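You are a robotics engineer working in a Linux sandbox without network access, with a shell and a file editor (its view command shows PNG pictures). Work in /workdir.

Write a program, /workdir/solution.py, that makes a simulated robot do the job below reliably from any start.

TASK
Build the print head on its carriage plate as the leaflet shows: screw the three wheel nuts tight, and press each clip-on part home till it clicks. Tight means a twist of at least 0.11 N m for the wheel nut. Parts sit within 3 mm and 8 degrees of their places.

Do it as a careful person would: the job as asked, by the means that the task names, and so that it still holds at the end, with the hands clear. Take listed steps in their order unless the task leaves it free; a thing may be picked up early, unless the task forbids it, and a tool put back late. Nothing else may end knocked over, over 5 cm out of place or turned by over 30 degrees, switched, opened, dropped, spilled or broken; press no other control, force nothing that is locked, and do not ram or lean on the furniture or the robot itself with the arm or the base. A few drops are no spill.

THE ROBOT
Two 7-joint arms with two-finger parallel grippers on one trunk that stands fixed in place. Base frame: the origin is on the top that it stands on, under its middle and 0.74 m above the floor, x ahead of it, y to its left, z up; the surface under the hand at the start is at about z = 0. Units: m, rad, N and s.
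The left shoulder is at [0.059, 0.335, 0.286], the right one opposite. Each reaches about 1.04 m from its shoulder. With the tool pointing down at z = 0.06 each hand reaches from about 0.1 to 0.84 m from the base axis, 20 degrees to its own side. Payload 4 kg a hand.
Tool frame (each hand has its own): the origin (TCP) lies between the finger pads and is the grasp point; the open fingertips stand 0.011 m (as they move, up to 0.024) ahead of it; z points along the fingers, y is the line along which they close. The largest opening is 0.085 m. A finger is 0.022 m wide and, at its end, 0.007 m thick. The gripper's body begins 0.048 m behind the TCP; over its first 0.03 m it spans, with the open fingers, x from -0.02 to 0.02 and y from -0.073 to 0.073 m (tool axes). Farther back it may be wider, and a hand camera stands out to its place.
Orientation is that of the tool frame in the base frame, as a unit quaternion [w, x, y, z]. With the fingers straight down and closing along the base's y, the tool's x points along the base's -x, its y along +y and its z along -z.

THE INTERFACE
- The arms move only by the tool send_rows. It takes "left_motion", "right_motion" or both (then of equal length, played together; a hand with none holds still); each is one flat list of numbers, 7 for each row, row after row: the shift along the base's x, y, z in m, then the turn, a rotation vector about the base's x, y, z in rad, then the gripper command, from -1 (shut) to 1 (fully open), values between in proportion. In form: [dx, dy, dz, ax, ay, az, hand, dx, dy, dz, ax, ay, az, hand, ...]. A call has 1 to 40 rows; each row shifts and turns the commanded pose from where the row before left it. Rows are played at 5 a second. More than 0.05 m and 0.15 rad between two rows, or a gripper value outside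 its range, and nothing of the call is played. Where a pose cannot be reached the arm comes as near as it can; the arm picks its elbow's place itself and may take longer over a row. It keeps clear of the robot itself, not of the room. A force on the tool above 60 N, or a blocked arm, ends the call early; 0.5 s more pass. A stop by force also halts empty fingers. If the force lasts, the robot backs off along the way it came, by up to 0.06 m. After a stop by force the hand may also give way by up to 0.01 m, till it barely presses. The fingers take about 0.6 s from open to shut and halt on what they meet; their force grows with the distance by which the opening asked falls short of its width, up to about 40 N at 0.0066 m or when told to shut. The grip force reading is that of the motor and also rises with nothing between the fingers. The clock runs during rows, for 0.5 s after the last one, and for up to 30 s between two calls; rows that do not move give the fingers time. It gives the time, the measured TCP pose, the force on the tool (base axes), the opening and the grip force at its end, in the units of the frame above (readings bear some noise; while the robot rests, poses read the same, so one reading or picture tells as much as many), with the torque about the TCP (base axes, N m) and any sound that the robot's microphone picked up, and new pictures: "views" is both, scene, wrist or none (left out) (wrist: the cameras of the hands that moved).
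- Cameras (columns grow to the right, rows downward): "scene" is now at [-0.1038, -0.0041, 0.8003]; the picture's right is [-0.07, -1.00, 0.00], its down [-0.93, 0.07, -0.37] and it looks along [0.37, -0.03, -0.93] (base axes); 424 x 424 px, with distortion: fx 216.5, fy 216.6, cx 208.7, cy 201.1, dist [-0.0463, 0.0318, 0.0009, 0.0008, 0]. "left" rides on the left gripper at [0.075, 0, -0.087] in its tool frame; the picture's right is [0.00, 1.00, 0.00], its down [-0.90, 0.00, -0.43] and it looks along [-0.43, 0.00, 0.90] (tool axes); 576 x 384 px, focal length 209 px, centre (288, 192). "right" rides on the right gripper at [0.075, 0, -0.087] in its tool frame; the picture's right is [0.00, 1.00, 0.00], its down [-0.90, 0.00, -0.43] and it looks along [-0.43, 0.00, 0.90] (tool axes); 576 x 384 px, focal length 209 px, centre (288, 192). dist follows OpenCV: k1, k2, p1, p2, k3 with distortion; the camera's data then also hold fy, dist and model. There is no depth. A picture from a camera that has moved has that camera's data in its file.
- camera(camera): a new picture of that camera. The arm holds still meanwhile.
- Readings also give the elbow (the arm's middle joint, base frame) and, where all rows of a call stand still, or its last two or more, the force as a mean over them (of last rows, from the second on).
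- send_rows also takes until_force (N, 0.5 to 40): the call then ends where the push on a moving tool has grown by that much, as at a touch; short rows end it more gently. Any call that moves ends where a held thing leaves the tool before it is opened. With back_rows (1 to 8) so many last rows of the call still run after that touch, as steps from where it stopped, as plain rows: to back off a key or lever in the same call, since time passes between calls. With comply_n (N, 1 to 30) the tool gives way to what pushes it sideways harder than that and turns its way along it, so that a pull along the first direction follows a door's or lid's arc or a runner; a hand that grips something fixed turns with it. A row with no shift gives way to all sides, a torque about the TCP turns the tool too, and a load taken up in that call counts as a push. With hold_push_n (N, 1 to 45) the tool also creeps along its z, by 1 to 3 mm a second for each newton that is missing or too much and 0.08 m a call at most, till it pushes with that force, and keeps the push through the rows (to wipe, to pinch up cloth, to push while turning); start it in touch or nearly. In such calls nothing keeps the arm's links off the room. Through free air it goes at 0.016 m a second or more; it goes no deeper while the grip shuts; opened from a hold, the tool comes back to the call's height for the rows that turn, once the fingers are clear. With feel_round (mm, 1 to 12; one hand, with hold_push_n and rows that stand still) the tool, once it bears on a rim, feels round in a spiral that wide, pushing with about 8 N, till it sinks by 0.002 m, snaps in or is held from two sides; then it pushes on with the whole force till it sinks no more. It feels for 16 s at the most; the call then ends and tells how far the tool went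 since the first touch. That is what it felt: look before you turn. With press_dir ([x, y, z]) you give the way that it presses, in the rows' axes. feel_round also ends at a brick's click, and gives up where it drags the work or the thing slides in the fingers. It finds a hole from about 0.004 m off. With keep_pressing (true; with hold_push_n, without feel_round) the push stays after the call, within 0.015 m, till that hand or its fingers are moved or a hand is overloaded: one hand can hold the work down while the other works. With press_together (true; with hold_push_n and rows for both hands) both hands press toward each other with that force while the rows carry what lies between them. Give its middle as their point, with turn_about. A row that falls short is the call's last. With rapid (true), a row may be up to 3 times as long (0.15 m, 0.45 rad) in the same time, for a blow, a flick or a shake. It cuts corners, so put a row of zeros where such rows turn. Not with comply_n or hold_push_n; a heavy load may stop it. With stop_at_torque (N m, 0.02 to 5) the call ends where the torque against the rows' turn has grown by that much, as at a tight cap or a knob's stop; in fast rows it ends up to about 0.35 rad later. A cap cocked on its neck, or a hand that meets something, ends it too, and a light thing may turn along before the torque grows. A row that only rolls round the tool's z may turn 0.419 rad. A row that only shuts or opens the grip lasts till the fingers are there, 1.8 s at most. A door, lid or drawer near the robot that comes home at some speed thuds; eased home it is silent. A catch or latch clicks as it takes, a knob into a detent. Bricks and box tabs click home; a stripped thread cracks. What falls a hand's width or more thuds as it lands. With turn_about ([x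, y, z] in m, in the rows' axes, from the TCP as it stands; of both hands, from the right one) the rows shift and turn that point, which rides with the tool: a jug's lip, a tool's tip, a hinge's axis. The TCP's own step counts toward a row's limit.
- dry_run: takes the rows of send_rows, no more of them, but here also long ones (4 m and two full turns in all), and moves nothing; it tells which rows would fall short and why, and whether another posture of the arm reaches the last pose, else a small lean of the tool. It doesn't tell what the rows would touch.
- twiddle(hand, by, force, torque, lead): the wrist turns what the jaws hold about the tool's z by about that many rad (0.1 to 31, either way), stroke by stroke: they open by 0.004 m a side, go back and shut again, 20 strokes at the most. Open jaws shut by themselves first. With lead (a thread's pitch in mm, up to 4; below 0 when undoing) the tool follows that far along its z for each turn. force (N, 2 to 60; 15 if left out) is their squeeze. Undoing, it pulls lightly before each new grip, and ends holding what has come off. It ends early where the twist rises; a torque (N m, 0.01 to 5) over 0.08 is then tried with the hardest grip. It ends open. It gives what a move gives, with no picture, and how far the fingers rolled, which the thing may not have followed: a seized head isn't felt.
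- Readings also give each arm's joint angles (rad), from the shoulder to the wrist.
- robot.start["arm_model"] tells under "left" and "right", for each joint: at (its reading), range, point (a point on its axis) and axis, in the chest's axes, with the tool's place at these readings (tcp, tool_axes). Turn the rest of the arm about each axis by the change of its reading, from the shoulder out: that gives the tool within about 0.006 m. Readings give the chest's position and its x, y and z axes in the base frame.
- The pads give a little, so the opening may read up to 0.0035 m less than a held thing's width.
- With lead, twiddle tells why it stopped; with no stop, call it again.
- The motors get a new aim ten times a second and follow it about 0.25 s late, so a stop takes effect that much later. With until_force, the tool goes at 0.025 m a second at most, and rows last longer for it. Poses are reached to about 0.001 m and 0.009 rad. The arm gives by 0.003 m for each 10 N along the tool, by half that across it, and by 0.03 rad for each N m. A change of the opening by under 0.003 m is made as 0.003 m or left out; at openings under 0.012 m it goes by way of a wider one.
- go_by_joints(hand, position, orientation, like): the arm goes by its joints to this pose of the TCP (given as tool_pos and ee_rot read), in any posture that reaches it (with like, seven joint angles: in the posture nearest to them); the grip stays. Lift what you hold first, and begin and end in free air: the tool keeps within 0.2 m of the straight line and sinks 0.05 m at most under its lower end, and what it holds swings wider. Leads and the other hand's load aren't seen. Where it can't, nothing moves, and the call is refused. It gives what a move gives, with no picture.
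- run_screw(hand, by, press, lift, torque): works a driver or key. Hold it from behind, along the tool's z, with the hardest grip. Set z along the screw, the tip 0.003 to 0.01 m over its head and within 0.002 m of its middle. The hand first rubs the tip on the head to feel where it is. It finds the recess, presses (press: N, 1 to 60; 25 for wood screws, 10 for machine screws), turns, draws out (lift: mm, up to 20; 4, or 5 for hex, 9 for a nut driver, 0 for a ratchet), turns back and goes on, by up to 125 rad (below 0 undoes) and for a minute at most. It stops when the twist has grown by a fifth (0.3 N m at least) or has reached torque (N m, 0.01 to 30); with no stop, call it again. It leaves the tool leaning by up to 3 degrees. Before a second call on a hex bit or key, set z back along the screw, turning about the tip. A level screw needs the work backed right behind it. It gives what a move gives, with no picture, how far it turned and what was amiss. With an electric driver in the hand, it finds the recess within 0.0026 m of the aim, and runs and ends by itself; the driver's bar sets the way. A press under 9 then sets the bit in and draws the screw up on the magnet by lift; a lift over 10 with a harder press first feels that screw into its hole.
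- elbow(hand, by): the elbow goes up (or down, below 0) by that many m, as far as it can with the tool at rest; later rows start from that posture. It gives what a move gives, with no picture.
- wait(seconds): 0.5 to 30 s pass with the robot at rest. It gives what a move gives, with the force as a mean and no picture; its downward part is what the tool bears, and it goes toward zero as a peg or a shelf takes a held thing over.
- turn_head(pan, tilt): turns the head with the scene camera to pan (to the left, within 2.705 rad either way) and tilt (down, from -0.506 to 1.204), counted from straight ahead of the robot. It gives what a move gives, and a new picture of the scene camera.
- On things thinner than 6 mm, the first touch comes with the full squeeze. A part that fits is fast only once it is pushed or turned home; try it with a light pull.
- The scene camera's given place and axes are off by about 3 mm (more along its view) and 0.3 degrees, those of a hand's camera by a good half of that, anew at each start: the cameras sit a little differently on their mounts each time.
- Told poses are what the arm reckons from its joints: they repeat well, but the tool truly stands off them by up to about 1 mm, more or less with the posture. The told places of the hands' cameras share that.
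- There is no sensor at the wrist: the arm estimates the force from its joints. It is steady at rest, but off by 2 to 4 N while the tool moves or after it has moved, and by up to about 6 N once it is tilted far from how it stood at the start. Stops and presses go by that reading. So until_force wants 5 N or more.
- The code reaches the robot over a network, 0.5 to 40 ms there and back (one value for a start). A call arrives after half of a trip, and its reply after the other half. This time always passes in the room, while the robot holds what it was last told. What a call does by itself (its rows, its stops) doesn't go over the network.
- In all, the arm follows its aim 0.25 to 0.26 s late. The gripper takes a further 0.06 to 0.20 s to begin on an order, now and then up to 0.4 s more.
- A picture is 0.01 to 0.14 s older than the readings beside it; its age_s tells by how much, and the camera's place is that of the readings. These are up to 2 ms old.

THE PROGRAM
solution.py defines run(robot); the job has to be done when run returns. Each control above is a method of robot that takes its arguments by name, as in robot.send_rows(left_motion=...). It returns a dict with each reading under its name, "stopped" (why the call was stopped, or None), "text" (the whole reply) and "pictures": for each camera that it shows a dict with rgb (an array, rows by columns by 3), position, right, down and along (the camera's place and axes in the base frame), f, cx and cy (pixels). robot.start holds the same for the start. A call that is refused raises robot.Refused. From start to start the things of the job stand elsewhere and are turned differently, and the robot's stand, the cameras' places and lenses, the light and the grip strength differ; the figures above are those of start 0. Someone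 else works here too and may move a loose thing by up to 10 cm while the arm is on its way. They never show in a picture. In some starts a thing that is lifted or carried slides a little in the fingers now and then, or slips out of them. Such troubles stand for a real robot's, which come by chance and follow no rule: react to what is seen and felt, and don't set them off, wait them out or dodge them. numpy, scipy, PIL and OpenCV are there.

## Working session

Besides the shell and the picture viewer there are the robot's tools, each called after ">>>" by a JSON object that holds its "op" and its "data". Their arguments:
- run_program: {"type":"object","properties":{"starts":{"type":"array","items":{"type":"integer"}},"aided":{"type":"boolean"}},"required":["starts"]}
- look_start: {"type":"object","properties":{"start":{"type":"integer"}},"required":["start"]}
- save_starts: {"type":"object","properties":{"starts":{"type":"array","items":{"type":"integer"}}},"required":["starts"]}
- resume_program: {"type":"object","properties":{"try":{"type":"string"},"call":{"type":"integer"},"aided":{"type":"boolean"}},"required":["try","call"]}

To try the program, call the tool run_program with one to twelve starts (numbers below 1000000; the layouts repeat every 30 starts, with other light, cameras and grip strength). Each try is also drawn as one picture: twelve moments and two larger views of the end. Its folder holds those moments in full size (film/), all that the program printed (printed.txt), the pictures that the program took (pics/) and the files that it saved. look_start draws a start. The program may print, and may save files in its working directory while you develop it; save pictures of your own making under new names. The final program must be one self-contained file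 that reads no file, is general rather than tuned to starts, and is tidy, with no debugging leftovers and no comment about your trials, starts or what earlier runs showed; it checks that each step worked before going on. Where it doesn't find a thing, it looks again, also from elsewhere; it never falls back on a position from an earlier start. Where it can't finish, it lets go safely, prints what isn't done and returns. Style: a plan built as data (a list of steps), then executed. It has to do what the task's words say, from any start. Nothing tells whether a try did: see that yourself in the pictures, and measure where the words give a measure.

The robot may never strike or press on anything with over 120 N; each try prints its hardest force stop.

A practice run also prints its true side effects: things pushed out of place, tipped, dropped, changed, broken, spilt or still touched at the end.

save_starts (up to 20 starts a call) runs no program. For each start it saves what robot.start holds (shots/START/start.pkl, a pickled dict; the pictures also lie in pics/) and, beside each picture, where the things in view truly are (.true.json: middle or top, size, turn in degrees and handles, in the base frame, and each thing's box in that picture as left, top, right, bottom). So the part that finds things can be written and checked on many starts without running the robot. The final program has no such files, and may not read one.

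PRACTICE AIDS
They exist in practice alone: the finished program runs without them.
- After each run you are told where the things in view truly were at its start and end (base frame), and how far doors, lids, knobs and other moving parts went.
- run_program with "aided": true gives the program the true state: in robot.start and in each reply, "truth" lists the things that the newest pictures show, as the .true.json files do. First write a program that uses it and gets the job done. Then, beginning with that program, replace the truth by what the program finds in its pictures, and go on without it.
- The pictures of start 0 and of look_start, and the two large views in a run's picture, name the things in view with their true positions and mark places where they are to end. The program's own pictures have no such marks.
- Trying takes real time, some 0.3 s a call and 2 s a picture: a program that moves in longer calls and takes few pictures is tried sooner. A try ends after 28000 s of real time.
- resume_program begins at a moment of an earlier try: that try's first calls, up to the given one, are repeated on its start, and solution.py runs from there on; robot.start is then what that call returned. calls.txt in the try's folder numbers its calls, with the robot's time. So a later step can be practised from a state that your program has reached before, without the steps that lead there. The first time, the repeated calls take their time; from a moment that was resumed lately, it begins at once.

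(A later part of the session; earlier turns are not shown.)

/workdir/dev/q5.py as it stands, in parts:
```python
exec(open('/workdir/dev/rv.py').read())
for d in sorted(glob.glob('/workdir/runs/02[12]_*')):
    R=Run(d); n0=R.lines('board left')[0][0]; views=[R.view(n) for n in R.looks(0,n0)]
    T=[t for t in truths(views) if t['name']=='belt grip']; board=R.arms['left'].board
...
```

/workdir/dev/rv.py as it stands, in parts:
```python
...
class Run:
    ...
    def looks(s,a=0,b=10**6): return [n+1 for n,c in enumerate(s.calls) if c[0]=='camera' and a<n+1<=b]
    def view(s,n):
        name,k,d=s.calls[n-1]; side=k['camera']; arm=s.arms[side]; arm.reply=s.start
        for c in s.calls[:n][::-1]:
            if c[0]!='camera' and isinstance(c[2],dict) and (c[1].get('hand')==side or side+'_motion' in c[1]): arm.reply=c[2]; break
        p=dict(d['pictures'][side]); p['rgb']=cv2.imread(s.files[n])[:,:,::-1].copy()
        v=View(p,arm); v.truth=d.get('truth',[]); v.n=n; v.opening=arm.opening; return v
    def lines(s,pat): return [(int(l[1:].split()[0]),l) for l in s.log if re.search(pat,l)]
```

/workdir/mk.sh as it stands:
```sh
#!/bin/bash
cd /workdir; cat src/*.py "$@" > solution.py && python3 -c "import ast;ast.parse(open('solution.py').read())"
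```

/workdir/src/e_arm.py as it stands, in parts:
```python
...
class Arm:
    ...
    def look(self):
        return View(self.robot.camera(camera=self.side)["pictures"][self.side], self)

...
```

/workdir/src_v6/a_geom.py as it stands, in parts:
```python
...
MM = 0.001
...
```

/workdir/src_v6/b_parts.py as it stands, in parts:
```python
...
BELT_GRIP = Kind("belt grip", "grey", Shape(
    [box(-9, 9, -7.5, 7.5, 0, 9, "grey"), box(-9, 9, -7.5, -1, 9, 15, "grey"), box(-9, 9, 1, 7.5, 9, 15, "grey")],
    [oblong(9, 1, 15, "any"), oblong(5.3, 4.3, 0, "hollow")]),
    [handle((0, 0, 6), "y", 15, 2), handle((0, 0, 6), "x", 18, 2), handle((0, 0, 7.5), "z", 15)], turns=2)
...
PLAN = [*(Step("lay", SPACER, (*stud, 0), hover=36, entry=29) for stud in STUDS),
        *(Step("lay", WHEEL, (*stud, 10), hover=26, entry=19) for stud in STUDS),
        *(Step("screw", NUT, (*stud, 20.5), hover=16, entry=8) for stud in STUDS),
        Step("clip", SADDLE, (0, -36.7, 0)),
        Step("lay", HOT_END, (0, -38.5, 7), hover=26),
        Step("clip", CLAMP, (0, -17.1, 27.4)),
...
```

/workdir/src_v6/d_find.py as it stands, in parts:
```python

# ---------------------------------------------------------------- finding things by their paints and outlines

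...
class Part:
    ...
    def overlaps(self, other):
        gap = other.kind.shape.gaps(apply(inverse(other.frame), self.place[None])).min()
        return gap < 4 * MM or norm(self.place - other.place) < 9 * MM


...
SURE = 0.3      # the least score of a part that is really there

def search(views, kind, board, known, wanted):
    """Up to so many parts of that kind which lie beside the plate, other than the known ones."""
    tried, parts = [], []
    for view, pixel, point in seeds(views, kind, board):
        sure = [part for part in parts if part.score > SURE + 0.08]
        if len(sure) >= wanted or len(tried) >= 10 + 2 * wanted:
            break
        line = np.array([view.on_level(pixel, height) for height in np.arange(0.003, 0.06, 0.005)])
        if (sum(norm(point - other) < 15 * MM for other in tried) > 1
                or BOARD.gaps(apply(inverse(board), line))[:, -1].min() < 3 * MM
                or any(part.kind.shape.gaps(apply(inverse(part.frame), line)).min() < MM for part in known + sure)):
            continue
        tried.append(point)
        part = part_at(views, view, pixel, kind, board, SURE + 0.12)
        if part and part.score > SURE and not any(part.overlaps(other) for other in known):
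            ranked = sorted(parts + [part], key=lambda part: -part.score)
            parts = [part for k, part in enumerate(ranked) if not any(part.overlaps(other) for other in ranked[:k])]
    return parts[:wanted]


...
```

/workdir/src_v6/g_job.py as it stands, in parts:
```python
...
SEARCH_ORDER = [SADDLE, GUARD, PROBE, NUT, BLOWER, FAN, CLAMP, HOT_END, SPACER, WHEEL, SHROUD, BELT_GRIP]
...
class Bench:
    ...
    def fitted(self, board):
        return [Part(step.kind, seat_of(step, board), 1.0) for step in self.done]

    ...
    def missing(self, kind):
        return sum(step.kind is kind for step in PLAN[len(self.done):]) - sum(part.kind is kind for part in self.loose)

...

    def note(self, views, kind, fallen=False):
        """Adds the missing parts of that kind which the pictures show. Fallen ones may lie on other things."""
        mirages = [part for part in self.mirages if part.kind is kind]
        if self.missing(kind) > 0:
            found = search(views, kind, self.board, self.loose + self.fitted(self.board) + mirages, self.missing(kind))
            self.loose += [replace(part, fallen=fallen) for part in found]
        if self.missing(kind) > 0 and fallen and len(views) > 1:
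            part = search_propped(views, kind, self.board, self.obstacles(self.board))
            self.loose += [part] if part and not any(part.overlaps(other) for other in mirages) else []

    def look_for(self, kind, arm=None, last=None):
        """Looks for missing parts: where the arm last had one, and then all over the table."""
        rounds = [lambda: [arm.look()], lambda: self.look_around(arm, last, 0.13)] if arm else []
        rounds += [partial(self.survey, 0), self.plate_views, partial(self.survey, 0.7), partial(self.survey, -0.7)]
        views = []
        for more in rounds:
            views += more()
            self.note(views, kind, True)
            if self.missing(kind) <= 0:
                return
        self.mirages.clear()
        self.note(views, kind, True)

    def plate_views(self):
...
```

```bash
cd /workdir; export OPENBLAS_NUM_THREADS=1; cat > dev/q6.py <<'E'
exec(open('/workdir/dev/rv.py').read())
src=open('/workdir/src/d_find.py').read()
a=src.index('def search(views'); b=src.index('# ------',a)
exec(src[a:b].replace('10 + 2 * wanted','60').replace("        if part and part.score > SURE and","        TR.append((point,part and part.score))\n        if part and part.score > SURE and"))
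for d in sorted(glob.glob('/workdir/runs/02[12]_*')):
    R=Run(d); n0=R.lines('board left')[0][0]; views=[R.view(n) for n in R.looks(0,n0)]; board=R.arms['left'].board
    known=[]; out=[]
    for kind in SEARCH_ORDER:
        TR=[]; t=time.time(); w=sum(s.kind is kind for s in PLAN)
        f=search(views,kind,board,known,w); known+=f; out.append(f'{kind.name[:4]} {len(TR)}/{w}')
        if kind is BELT_GRIP: out.append(f'{time.time()-t:.0f}s '+str([round(p.score,2) for p in f])+' '+' '.join(f'({p[0]/MM:.0f},{p[1]/MM:.0f}):{s or 0:.2f}' for p,s in TR))
    print(d[-7:],*out,flush=True)
E
python3 dev/q6.py
```

```text
start73 sadd 1/1 guar 1/1 prob 1/1 nut 3/3 blow 1/1 fan 1/1 clam 1/1 hot  2/1 spac 3/3 whee 3/3 shro 1/1 belt 7/2 1s [np.float64(0.58), np.float64(0.53)] (200,-165):0.00 (148,-85):0.00 (465,10):0.53 (130,-88):0.00 (220,-353):0.00 (150,-88):0.00 (425,82):0.58
start76 sadd 1/1 guar 1/1 prob 1/1 nut 3/3 blow 1/1 fan 1/1 clam 1/1 hot  2/1 spac 4/3 whee 3/3 shro 1/1 belt 4/2 1s [np.float64(0.55), np.float64(0.51)] (10,182):0.00 (380,77):0.51 (82,215):0.00 (378,220):0.55
start78 sadd 1/1 guar 1/1 prob 1/1 nut 3/3 blow 1/1 fan 1/1 clam 1/1 hot  1/1 spac 3/3 whee 3/3 shro 1/1 belt 2/2 1s [np.float64(0.55), np.float64(0.5)] (475,-173):0.55 (468,-90):0.50
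start80 sadd 2/1 guar 1/1 prob 1/1 nut 3/3 blow 1/1 fan 1/1 clam 1/1 hot  5/1 spac 3/3 whee 3/3 shro 1/1 belt 3/2 1s [np.float64(0.6), np.float64(0.43)] (448,75):0.43 (440,75):0.15 (365,140):0.60
start81 sadd 1/1 guar 1/1 prob 1/1 nut 3/3 blow 1/1 fan 1/1 clam 1/1 hot  17/1 spac 4/3 whee 3/3 shro 1/1 belt 3/2 1s [np.float64(0.38), np.float64(0.38)] (418,105):0.38 (270,280):0.00 (432,-273):0.38
start82 sadd 1/1 guar 1/1 prob 1/1 nut 3/3 blow 1/1 fan 1/1 clam 1/1 hot  2/1 spac 3/3 whee 3/3 shro 1/1 belt 6/2 1s [np.float64(0.53), np.float64(0.5)] (190,-50):0.00 (195,-53):0.00 (415,22):0.50 (220,-355):0.00 (440,-120):0.26 (438,-120):0.53
start84 sadd 2/1 guar 1/1 prob 1/1 nut 3/3 blow 1/1 fan 1/1 clam 1/1 hot  3/1 spac 3/3 whee 3/3 shro 1/1 belt 60/2 4s [np.float64(0.45)] (88,-193):0.00 (195,-33):0.00 (190,-30):0.00 (172,-30):0.00 (512,77):0.25 (220,-355):0.00 (95,-180):0.00 (518,85):0.00 (220,360):0.00 (175,-123):0.00 (168,-125):0.00 (218,360):0.00 (220,-355):0.00 (498,92):0.25 (455,147):0.45 (110,-103):0.00 (112,-108):0.00 (142,-143):0.00 (122,-145):0.00 (138,-140):0.00 (500,87):0.25 (202,-253):0.00 (488,-348):0.00 (200,-45):0.00 (120,-140):0.00 (172,237):0.11 (490,-358):0.00 (515,60):0.00 (205,-308):0.00 (202,-305):0.00 (208,-268):0.00 (152,-148):0.00 (488,362):0.00 (522,42):0.00 (135,-110):0.00 (522,122):0.00 (210,-268):0.00 (520,45):0.00 (112,-133):0.00 (520,222):0.00 (522,-75):0.00 (525,125):0.14 (518,-78):0.00 (158,-180):0.00 (520,205):0.00 (155,-175):0.00 (522,-215):0.00 (472,355):0.00 (325,-153):0.00 (488,77):0.00 (135,-168):0.00 (490,342):0.00 (522,-110):0.00 (160,-198):0.00 (525,-33):0.00 (520,-200):0.00 (205,-18):0.00 (525,-35):0.00 (515,195):0.00 (522,-110):0.00
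start86 sadd 1/1 guar 1/1 prob 1/1 nut 3/3 blow 1/1 fan 1/1 clam 1/1 hot  4/1 spac 3/3 whee 3/3 shro 1/1 belt 5/2 1s [np.float64(0.56), np.float64(0.5)] (220,-355):0.00 (452,97):0.56 (370,370):0.00 (220,-353):0.00 (470,47):0.50
```

```bash
cd /workdir; python3 - <<'E'
def sub(p,old,new):
    s=open(p).read(); assert s.count(old)==1,(p,old,s.count(old)); open(p,'w').write(s.replace(old,new))
D='src/d_find.py'; G='src/g_job.py'
sub(D,'def search(views, kind, board, known, wanted):\n    """Up to so many parts of that kind which lie beside the plate, other than the known ones."""',
      'def search(views, kind, board, known, wanted, least):\n    """Up to so many parts of that kind, with at least that score, which lie beside the plate and are not known yet."""')
sub(D,'len(tried) >= 10 + 2 * wanted','len(tried) >= 36')
sub(D,'if part and part.score > SURE and not any(part.overlaps(other) for other in known):','if part and part.score > least and not any(part.overlaps(other) for other in known):')
sub(G,'''    def note(self, views, kind, fallen=False):''','''    def note(self, views, kind, fallen=False, least=SURE):''')
sub(G,'''            found = search(views, kind, self.board, self.loose + self.fitted(self.board) + mirages, self.missing(kind))
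''','''            known = self.loose + self.fitted(self.board) + mirages
            found = search(views, kind, self.board, known, self.missing(kind), least)
''')
sub(G,'''        """Looks for missing parts: where the arm last had one, and then all over the table."""''',
'''        """Looks for missing parts: where the arm last had one, and then all over the table. If none shows plainly,
        a faint likeness is noted for a close look."""''')
sub(G,'''        self.mirages.clear()
        self.note(views, kind, True)
''','''        self.note(views, kind, True, SURE / 2)
        if self.missing(kind) > 0:
            self.mirages.clear()
            self.note(views, kind, True)
''')
E
sed -n '/def note/,/def plate_views/p' src/g_job.py; ./mk.sh; python3 dev/lint.py | tail -5
```

```text
    def note(self, views, kind, fallen=False, least=SURE):
        """Adds the missing parts of that kind which the pictures show. Fallen ones may lie on other things."""
        mirages = [part for part in self.mirages if part.kind is kind]
        if self.missing(kind) > 0:
            known = self.loose + self.fitted(self.board) + mirages
            found = search(views, kind, self.board, known, self.missing(kind), least)
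            self.loose += [replace(part, fallen=fallen) for part in found]
        if self.missing(kind) > 0 and fallen and len(views) > 1:
            part = search_propped(views, kind, self.board, self.obstacles(self.board))
            self.loose += [part] if part and not any(part.overlaps(other) for other in mirages) else []

    def look_for(self, kind, arm=None, last=None):
        """Looks for missing parts: where the arm last had one, and then all over the table. If none shows plainly,
        a faint likeness is noted for a close look."""
        rounds = [lambda: [arm.look()], lambda: self.look_around(arm, last, 0.13)] if arm else []
        rounds += [partial(self.survey, 0), self.plate_views, partial(self.survey, 0.7), partial(self.survey, -0.7)]
        views = []
        for more in rounds:
            views += more()
            self.note(views, kind, True)
            if self.missing(kind) <= 0:
                return
        self.note(views, kind, True, SURE / 2)
        if self.missing(kind) > 0:
            self.mirages.clear()
            self.note(views, kind, True)

    def plate_views(self):
once ['run', '__post_init__']
1901 lines; >120: 0 max 120
```

```bash
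cd /workdir; ./mk.sh; grep -n -i -E 'truth|pickle|open\(|debug|start [0-9]|log' solution.py | head; md5sum solution.py
```

```text
580:        edges = edge_field(np.log(view.image + 40))
630:    logs, weights = 0, 0
633:        logs = logs + np.sqrt(mask.sum()) * np.log(0.1 + 0.9 * mean_over(layers.paint(paint), mask).clip(0))
635:    score = np.exp(logs / (weights + 1e-6))
657:        return np.log(view.sample(view.project(apply(frame, middle + np.array(lines)))).max(2) + 5)
666:        evidence = max(evidence, np.log(steps / 0.055).mean() / 0.6)
673:    gaps, bars = np.log(view.sample(view.project(apply(frame, rings))) + 20).reshape(2, 2, -1).mean((0, 2))
7d050ea8124b23631dc9aaf873753af2  solution.py
```

>>> {"op": "run_program", "data": {"starts": [1013,1005,1007,1018]}}

```text
start 1013: the program ran to its end; ended at 1493 s after 565 calls; force stops 0; side effects: none; picture: runs/023_start1013/film.png
truly, at the start (base frame, m): wheel spacer middle [0.208, 0.235, 0.014], turned -90.0 degrees; carriage wheel middle [0.227, 0.301, 0.014], turned -136.0 degrees; carriage wheel middle [0.268, 0.29, 0.014], turned -90.0 degrees; wheel spacer middle [0.227, 0.367, 0.014], turned -10.0 degrees; carriage wheel middle [0.258, 0.429, 0.014], turned -145.0 degrees; hot end middle [0.216, -0.095, 0.02], turned -90.0 degrees; wheel nut middle [0.342, 0.441, 0.016], turned 38.0 degrees; wheel nut middle [0.308, 0.387, 0.016], turned -7.0 degrees; wheel nut middle [0.396, 0.335, 0.016], turned -123.0 degrees; hot end saddle middle [0.219, -0.03, 0.025], turned -90.0 degrees; hot end clamp middle [0.208, -0.165, 0.015], turned -80.0 degrees; fan shroud middle [0.314, -0.257, 0.023], turned 106.0 degrees; hot end fan middle [0.33, -0.197, 0.014], turned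 159.0 degrees; fan guard middle [0.257, -0.162, 0.014], turned 8.0 degrees; bed probe middle [0.307, 0.222, 0.017], turned -19.0 degrees; part blower middle [0.403, -0.129, 0.016], turned 16.0 degrees
truly, at the end (base frame, m): wheel spacer middle [0.286, 0.106, 0.018], turned -11.0 degrees; carriage wheel middle [0.286, 0.105, 0.028], turned -162.0 degrees; wheel spacer middle [0.326, 0.071, 0.018], turned 22.0 degrees; carriage wheel middle [0.326, 0.071, 0.028], turned -126.0 degrees; wheel nut middle [0.326, 0.071, 0.041], turned -33.0 degrees; wheel nut middle [0.286, 0.106, 0.041], turned -66.0 degrees; hot end saddle middle [0.23, 0.106, 0.029], turned -90.0 degrees; fan shroud middle [0.225, 0.106, 0.032], turned -90.0 degrees; fan guard middle [0.225, 0.106, 0.056], turned 0.0 degrees; bed probe middle [0.219, 0.156, 0.021], turned -90.0 degrees; part blower middle [0.22, 0.06, 0.02], turned -89.0 degrees; belt grip middle [0.284, 0.162, 0.021], turned 90.0 degrees; belt grip middle [0.284, 0.05, 0.021], turned 90.0 degrees; yellow filament refill middle [0.603, -0.425, 0.075], turned -95.0 degrees; purple filament refill middle [0.603, -0.425, 0.025], turned -87.0 degrees; spiral vase middle [0.633, 0.57, 0.035], turned 90.0 degrees
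The print head is built.

start 1005: the program ran to its end; ended at 1592 s after 597 calls; force stops 0; side effects: none; picture: runs/023_start1005/film.png
truly, at the start (base frame, m): carriage wheel middle [0.124, -0.24, 0.005], turned -71.0 degrees; hot end middle [0.183, -0.337, 0.021], turned 117.0 degrees; wheel nut middle [0.413, 0.099, 0.016], turned -166.0 degrees; hot end saddle middle [0.219, -0.28, 0.025], turned -90.0 degrees; fan shroud middle [0.437, -0.427, 0.023], turned 173.0 degrees; hot end fan middle [0.345, -0.379, 0.014], turned 42.0 degrees; fan guard middle [0.263, -0.449, 0.014], turned -44.0 degrees; bed probe middle [0.318, 0.169, 0.017], turned -47.0 degrees; part blower middle [0.334, -0.46, 0.016], turned -14.0 degrees; belt grip middle [0.449, -0.05, 0.008], turned -83.0 degrees; print head leaflet middle [0.568, -0.145, 0.133], turned -90.0 degrees; yellow filament refill middle [0.603, -0.675, 0.075], turned -95.0 degrees; purple filament refill middle [0.603, -0.675, 0.025], turned -87.0 degrees; print head project board middle [0.298, -0.145, 0.017], turned -90.0 degrees; spiral vase middle [0.633, 0.32, 0.035], turned 90.0 degrees; carriage plate middle [0.268, -0.145, 0.028], turned -90.0 degrees
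truly, at the end (base frame, m): wheel spacer middle [0.326, -0.11, 0.018], turned -162.0 degrees; carriage wheel middle [0.286, -0.145, 0.028], turned -72.0 degrees; wheel spacer middle [0.286, -0.145, 0.018], turned -115.0 degrees; carriage wheel middle [0.326, -0.11, 0.028], turned -109.0 degrees; wheel spacer middle [0.326, -0.18, 0.018], turned -76.0 degrees; carriage wheel middle [0.326, -0.18, 0.028], turned -107.0 degrees; hot end middle [0.23, -0.145, 0.031], turned -91.0 degrees; wheel nut middle [0.286, -0.145, 0.041], turned 160.0 degrees; wheel nut middle [0.326, -0.18, 0.041], turned 177.0 degrees; wheel nut middle [0.326, -0.11, 0.041], turned -108.0 degrees; hot end saddle middle [0.23, -0.145, 0.029], turned -90.0 degrees; hot end clamp middle [0.251, -0.145, 0.046], turned 90.0 degrees; fan shroud middle [0.225, -0.145, 0.032], turned -90.0 degrees; fan guard middle [0.225, -0.145, 0.056], turned 0.0 degrees; bed probe middle [0.219, -0.095, 0.021], turned -89.0 degrees; part blower middle [0.22, -0.191, 0.02], turned -90.0 degrees
The print head is built.

start 1007: the program ran to its end; ended at 1473 s after 563 calls; force stops 0; side effects: none; picture: runs/023_start1007/film.png
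truly, at the start (base frame, m): wheel spacer middle [0.177, 0.227, 0.014], turned 100.0 degrees; carriage wheel middle [0.268, 0.135, 0.014], turned -90.0 degrees; carriage wheel middle [0.24, 0.196, 0.014], turned -27.0 degrees; wheel spacer middle [0.218, 0.314, 0.014], turned 68.0 degrees; carriage wheel middle [0.4, 0.255, 0.014], turned -99.0 degrees; hot end middle [0.056, -0.108, 0.011], turned -172.0 degrees; wheel nut middle [0.337, 0.195, 0.016], turned 147.0 degrees; wheel nut middle [0.373, 0.301, 0.016], turned -13.0 degrees; wheel nut middle [0.322, 0.102, 0.016], turned -95.0 degrees; hot end saddle middle [0.197, -0.13, 0.025], turned -74.0 degrees; hot end clamp middle [0.087, -0.255, 0.006], turned -94.0 degrees; fan shroud middle [0.307, -0.114, 0.028], turned -23.0 degrees; hot end fan middle [0.281, -0.182, 0.014], turned 153.0 degrees; fan guard middle [0.23, -0.206, 0.014], turned -1.0 degrees; bed probe middle [0.331, 0.346, 0.017], turned -98.0 degrees; part blower middle [0.344, -0.297, 0.016], turned 35.0 degrees
truly, at the end (base frame, m): wheel spacer middle [0.286, 0.005, 0.018], turned 73.0 degrees; carriage wheel middle [0.326, -0.031, 0.028], turned -73.0 degrees; carriage wheel middle [0.286, 0.005, 0.028], turned -46.0 degrees; wheel spacer middle [0.326, -0.031, 0.018], turned 40.0 degrees; wheel nut middle [0.286, 0.005, 0.041], turned 114.0 degrees; wheel nut middle [0.326, -0.03, 0.041], turned -65.0 degrees; hot end saddle middle [0.23, 0.005, 0.029], turned -90.0 degrees; fan shroud middle [0.225, 0.005, 0.032], turned -91.0 degrees; fan guard middle [0.225, 0.005, 0.056], turned -1.0 degrees; bed probe middle [0.219, 0.055, 0.021], turned -90.0 degrees; part blower middle [0.219, -0.04, 0.02], turned -90.0 degrees; belt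 grip middle [0.284, -0.051, 0.021], turned -90.0 degrees; belt grip middle [0.284, 0.061, 0.021], turned 90.0 degrees; yellow filament refill middle [0.603, -0.525, 0.075], turned -95.0 degrees; purple filament refill middle [0.603, -0.525, 0.025], turned -87.0 degrees; spiral vase middle [0.633, 0.47, 0.035], turned 90.0 degrees
The print head is built.

start 1018: the program ran to its end; ended at 1907 s after 597 calls; force stops 0; side effects: none; picture: runs/023_start1018/film.png
truly, at the start (base frame, m): wheel spacer middle [0.235, 0.162, 0.014], turned 2.0 degrees; carriage wheel middle [0.144, 0.147, 0.005], turned -64.0 degrees; carriage wheel middle [0.268, 0.14, 0.014], turned -90.0 degrees; carriage wheel middle [0.407, 0.181, 0.014], turned 115.0 degrees; hot end middle [0.147, -0.261, 0.011], turned -180.0 degrees; wheel nut middle [0.406, 0.257, 0.016], turned 33.0 degrees; wheel nut middle [0.319, 0.222, 0.016], turned -38.0 degrees; wheel nut middle [0.25, 0.205, 0.016], turned 110.0 degrees; hot end saddle middle [0.087, -0.187, 0.016], turned -153.0 degrees; hot end clamp middle [0.187, -0.379, 0.015], turned 41.0 degrees; fan shroud middle [0.318, -0.185, 0.028], turned -90.0 degrees; hot end fan middle [0.239, -0.377, 0.014], turned -7.0 degrees; fan guard middle [0.295, -0.336, 0.014], turned 91.0 degrees; bed probe middle [0.287, 0.278, 0.017], turned 128.0 degrees; part blower middle [0.265, -0.267, 0.016], turned -133.0 degrees; belt grip middle [0.402, -0.037, 0.017], turned -38.0 degrees
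truly, at the end (base frame, m): carriage wheel middle [0.287, -0.044, 0.028], turned -64.0 degrees; wheel spacer middle [0.287, -0.044, 0.018], turned 24.0 degrees; carriage wheel middle [0.326, -0.079, 0.028], turned -109.0 degrees; wheel spacer middle [0.326, -0.079, 0.018], turned -129.0 degrees; carriage wheel middle [0.326, -0.009, 0.028], turned 100.0 degrees; hot end middle [0.23, -0.044, 0.031], turned -91.0 degrees; wheel nut middle [0.327, -0.009, 0.041], turned 26.0 degrees; wheel nut middle [0.327, -0.079, 0.041], turned -65.0 degrees; wheel nut middle [0.287, -0.044, 0.041], turned 157.0 degrees; hot end saddle middle [0.231, -0.044, 0.029], turned -90.0 degrees; hot end clamp middle [0.252, -0.044, 0.046], turned 90.0 degrees; fan shroud middle [0.226, -0.044, 0.032], turned -90.0 degrees; hot end fan middle [0.226, -0.044, 0.052], turned 0.0 degrees; fan guard middle [0.226, -0.044, 0.056], turned -180.0 degrees; bed probe middle [0.22, 0.006, 0.021], turned -90.0 degrees; part blower middle [0.22, -0.09, 0.02], turned -89.0 degrees
The print head is built.
```

```bash
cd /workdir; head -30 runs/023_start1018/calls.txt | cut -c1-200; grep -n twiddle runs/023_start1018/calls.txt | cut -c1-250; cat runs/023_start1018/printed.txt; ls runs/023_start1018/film
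```

```text
1 7.5 s go_by_joints
2 14.5 s go_by_joints
3 16.3 s send_rows
4 16.3 s camera
5 18.0 s send_rows
6 18.0 s camera
7 20.6 s send_rows
8 20.6 s camera
9 22.7 s send_rows
10 22.7 s camera
11 26.2 s send_rows
12 26.3 s camera
13 30.4 s send_rows
14 32.1 s send_rows
15 32.1 s camera
16 33.9 s send_rows
17 33.9 s camera
18 36.4 s send_rows
19 36.4 s camera
20 38.6 s send_rows
21 38.6 s camera
22 42.1 s send_rows
23 42.1 s camera
24 49.3 s send_rows
25 49.3 s camera
26 52.5 s send_rows
27 52.5 s camera
28 56.0 s send_rows
29 56.0 s camera
30 61.8 s send_rows
164:164 368.5 s twiddle
165:165 438.6 s twiddle
166:166 475.9 s twiddle
167:167 487.1 s twiddle
187:187 576.0 s twiddle
188:188 645.6 s twiddle
189:189 684.1 s twiddle
190:190 695.2 s twiddle
211:211 789.6 s twiddle
212:212 864.8 s twiddle
213:213 888.9 s twiddle
214:214 890.9 s twiddle
215:215 892.9 s twiddle
216:216 894.9 s twiddle
217:217 896.9 s twiddle
224:224 967.1 s twiddle
225:225 1036.4 s twiddle
226:226 1070.2 s twiddle
257:257 1189.7 s twiddle
258:258 1265.8 s twiddle
259:259 1309.9 s twiddle
260:260 1321.0 s twiddle
The print head is built.
00_0s.png
01_26s.png
02_67s.png
03_124s.png
04_183s.png
05_232s.png
06_439s.png
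07_646s.png
08_1036s.png
09_1339s.png
10_1739s.png
11_1907s.png
```

View /workdir/runs/023_start1018/film.png

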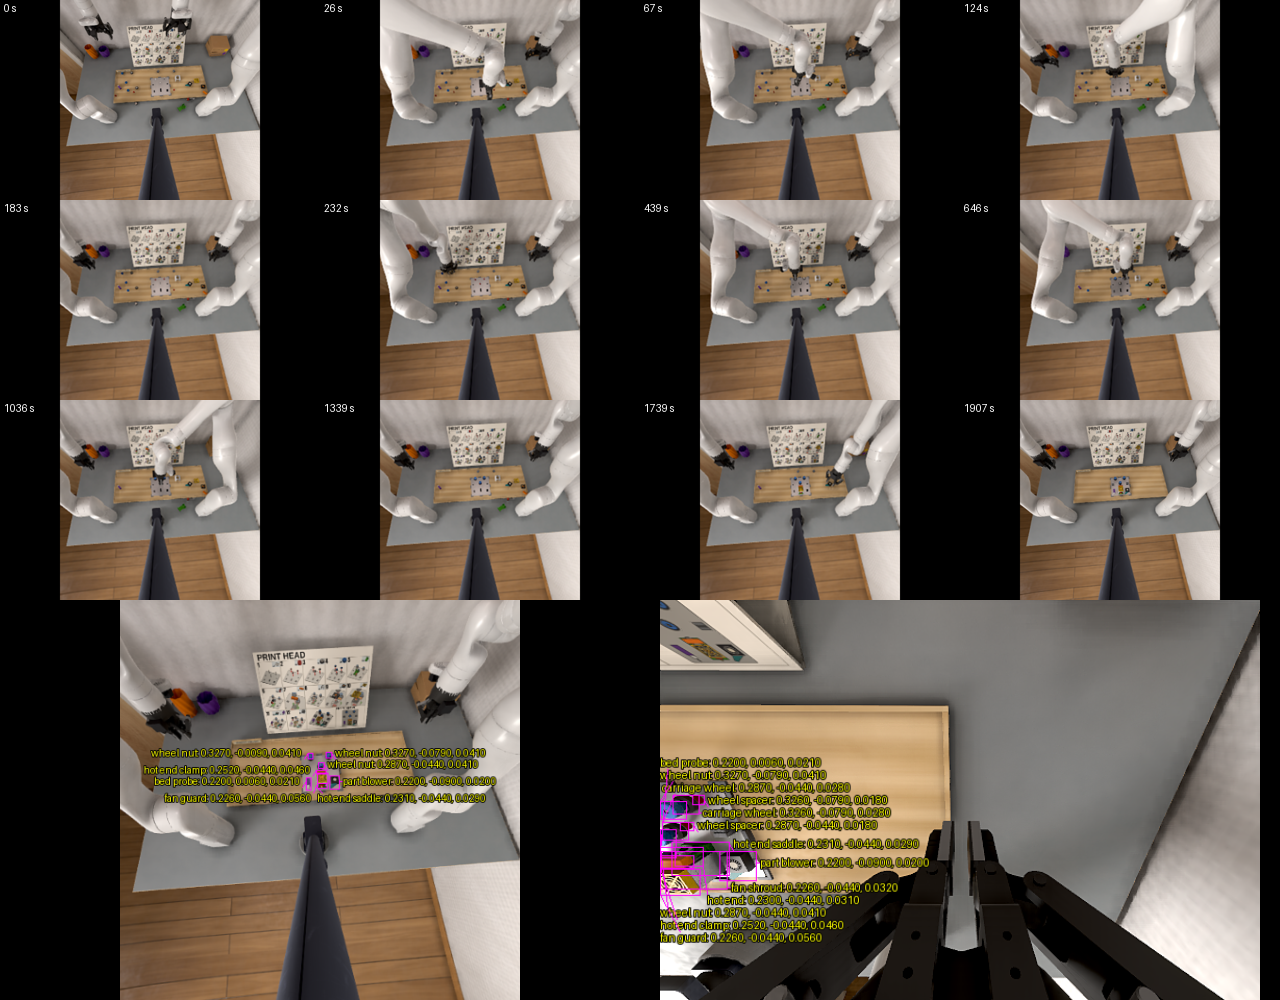

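```bash
cd /workdir; sed -n 195,232p runs/023_start1018/calls.txt | tr '\n' ';'; cat > solution.py <<'E'
def run(robot):
    def show(r): print(' | '.join(l for l in r['text'].split('\n') if l and not l.startswith(('left_','chest','head','truth','pictures','right_elbow')))[:900])
    show(robot.start)
    for t in robot.start.get('truth',[]):
        if 'nut' in t['name']: print(t['name'],t['centre'],t['yaw'])
    for k in range(3):
        show(robot.twiddle(hand='right',by=31,force=15,torque=0.16,lead=0.8))
    r=robot.send_rows(right_motion=[0,0,0,0,0,0,0],views='wrist'); show(r)
    for t in r.get('truth',[]):
        if 'nut' in t['name']: print(t['name'],t['centre'],t['yaw'])
E
ls runs/023_start1018/pics | grep -E '^(19|20|21|22)[0-9]_.*png'
```

```text
195 704.5 s send_rows;196 708.5 s send_rows;197 713.2 s send_rows;198 713.2 s camera;199 715.9 s send_rows;200 719.0 s send_rows;201 719.0 s camera;202 720.0 s send_rows;203 720.0 s camera;204 721.3 s send_rows;205 723.8 s send_rows;206 723.8 s camera;207 724.6 s send_rows;208 726.4 s send_rows;209 727.5 s send_rows;210 728.3 s send_rows;211 789.6 s twiddle;212 864.8 s twiddle;213 888.9 s twiddle;214 890.9 s twiddle;215 892.9 s twiddle;216 894.9 s twiddle;217 896.9 s twiddle;218 898.0 s send_rows;219 899.4 s send_rows;220 900.5 s send_rows;221 902.3 s send_rows;222 903.2 s send_rows;223 904.3 s send_rows;224 967.1 s twiddle;225 1036.4 s twiddle;226 1070.2 s twiddle;227 1071.3 s send_rows;228 1072.2 s send_rows;229 1080.8 s send_rows;230 1082.7 s send_rows;231 1083.8 s send_rows;232 1084.8 s send_rows;205_left.png
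209_left.png
211_left.png
214_left.png
```

```bash
cd /workdir; python3 - <<'E'
import glob,os
c=[l.split() for l in open('runs/023_start1018/calls.txt')]
cams=[int(l[0]) for l in c if l[-1]=='camera']
fs=sorted([os.path.basename(f) for f in glob.glob('runs/023_start1018/pics/*.png') if not os.path.basename(f).startswith('000')],key=lambda f:int(f.split('_')[0]))
print(len(cams),len(fs)); print([(a,b) for a,b in zip(cams,fs) if 170<a<262])
E
```

```text
151 151
[(174, '205_left.png'), (177, '209_left.png'), (179, '211_left.png'), (182, '214_left.png'), (198, '233_right.png'), (201, '236_right.png'), (203, '238_right.png'), (206, '242_right.png'), (238, '279_right.png'), (240, '281_right.png'), (242, '283_right.png'), (244, '285_right.png'), (247, '288_right.png'), (249, '290_right.png'), (252, '293_right.png')]
```

>>> {"op": "resume_program", "data": {"try": "023_start1018", "call": 213, "aided": true}}

```text
start 1018: the program ran to its end; ended at 896 s after 4 calls; force stops 0; side effects: none; picture: runs/024_start1018/film.png
truly, at the start (base frame, m): wheel spacer middle [0.235, 0.162, 0.014], turned 2.0 degrees; carriage wheel middle [0.144, 0.147, 0.005], turned -64.0 degrees; carriage wheel middle [0.268, 0.14, 0.014], turned -90.0 degrees; carriage wheel middle [0.407, 0.181, 0.014], turned 115.0 degrees; hot end middle [0.147, -0.261, 0.011], turned -180.0 degrees; wheel nut middle [0.406, 0.257, 0.016], turned 33.0 degrees; wheel nut middle [0.319, 0.222, 0.016], turned -38.0 degrees; wheel nut middle [0.25, 0.205, 0.016], turned 110.0 degrees; hot end saddle middle [0.087, -0.187, 0.016], turned -153.0 degrees; hot end clamp middle [0.187, -0.379, 0.015], turned 41.0 degrees; fan shroud middle [0.318, -0.185, 0.028], turned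 -90.0 degrees; hot end fan middle [0.239, -0.377, 0.014], turned -7.0 degrees; fan guard middle [0.295, -0.336, 0.014], turned 91.0 degrees; bed probe middle [0.287, 0.278, 0.017], turned 128.0 degrees; part blower middle [0.265, -0.267, 0.016], turned -133.0 degrees; belt grip middle [0.402, -0.037, 0.017], turned -38.0 degrees
truly, at the end (base frame, m): carriage wheel middle [0.286, -0.044, 0.028], turned -63.0 degrees; carriage wheel middle [0.326, -0.079, 0.028], turned -108.0 degrees; carriage wheel middle [0.326, -0.009, 0.028], turned 99.0 degrees; hot end middle [0.147, -0.261, 0.011], turned -180.0 degrees; wheel nut middle [0.326, -0.009, 0.041], turned 26.0 degrees; wheel nut middle [0.326, -0.079, 0.041], turned -65.0 degrees; wheel nut middle [0.286, -0.044, 0.041], turned 59.0 degrees; hot end saddle middle [0.087, -0.187, 0.016], turned -153.0 degrees; hot end clamp middle [0.187, -0.379, 0.015], turned 41.0 degrees; fan shroud middle [0.318, -0.185, 0.028], turned -90.0 degrees; hot end fan middle [0.239, -0.377, 0.014], turned -7.0 degrees; fan guard middle [0.295, -0.336, 0.014], turned 91.0 degrees; bed probe middle [0.287, 0.278, 0.017], turned 128.0 degrees; part blower middle [0.265, -0.267, 0.016], turned -133.0 degrees; belt grip middle [0.402, -0.037, 0.017], turned -38.0 degrees; belt grip middle [0.395, -0.167, 0.017], turned 27.0 degrees
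time_s: 888.9 | right_tool_pos: [0.2859, -0.0451, 0.0725] | right_ee_rot: [-0.003, 0.996, -0.091, 0.009] | right_ft_force: [-0.7, 1.1, 2.3] | right_mean force: [-0.61, 1.11, 2.65] | right_moment: [-0.28, -0.12, 0.31] | right_grip_width: 0.0 | right_grip_force: 39.1 | right_joint angles: [1.018, 0.503, 0.148, 2.122, -0.122, 0.511, -0.962] | fingers rolled: 0.192 | strokes: 1 | stopped: the grip shut on nothing
wheel nut [0.326, -0.009, 0.041] 26.0
wheel nut [0.326, -0.079, 0.041] -65.0
wheel nut [0.286, -0.044, 0.041] 58.0
time_s: 890.9 | right_tool_pos: [0.2859, -0.0451, 0.0725] | right_ee_rot: [-0.003, 0.996, -0.091, 0.009] | right_ft_force: [-0.6, 1.2, 2.3] | right_mean force: [-0.63, 1.15, 2.33] | right_moment: [-0.28, -0.12, 0.31] | right_grip_width: 0.0 | right_grip_force: 39.0 | right_joint angles: [1.018, 0.503, 0.148, 2.122, -0.122, 0.511, -0.962] | fingers rolled: 0.0 | strokes: 0 | stopped: the jaws are shut, and hold nothing
time_s: 892.9 | right_tool_pos: [0.2859, -0.0451, 0.0725] | right_ee_rot: [-0.003, 0.996, -0.091, 0.009] | right_ft_force: [-0.7, 1.1, 2.3] | right_mean force: [-0.62, 1.16, 2.31] | right_moment: [-0.28, -0.13, 0.32] | right_grip_width: 0.0 | right_grip_force: 39.7 | right_joint angles: [1.018, 0.503, 0.148, 2.122, -0.122, 0.511, -0.962] | fingers rolled: 0.0 | strokes: 0 | stopped: the jaws are shut, and hold nothing
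time_s: 894.9 | right_tool_pos: [0.2859, -0.0451, 0.0725] | right_ee_rot: [-0.003, 0.996, -0.091, 0.009] | right_ft_force: [-0.6, 1.1, 2.3] | right_mean force: [-0.61, 1.17, 2.31] | right_moment: [-0.26, -0.12, 0.32] | right_grip_width: 0.0 | right_grip_force: 39.6 | right_joint angles: [1.018, 0.503, 0.148, 2.122, -0.122, 0.511, -0.962] | fingers rolled: 0.0 | strokes: 0 | stopped: the jaws are shut, and hold nothing
time_s: 896.0 | right_tool_pos: [0.2858, -0.0455, 0.0725] | right_ee_rot: [-0.003, 0.996, -0.091, 0.009] | right_ft_force: [0.2, 0.7, 2.1] | right_mean force: [-0.24, 0.92, 2.18] | right_moment: [-0.22, -0.06, 0.31] | right_grip_width: 0.0424 | right_grip_force: 0.0 | right_joint angles: [1.016, 0.501, 0.148, 2.124, -0.122, 0.51, -0.96] | right joints allow a turn about the tool's z of: [3.142, -5.236]
wheel nut [0.326, -0.009, 0.041] 26.0
wheel nut [0.326, -0.079, 0.041] -65.0
wheel nut [0.286, -0.044, 0.041] 59.0
```

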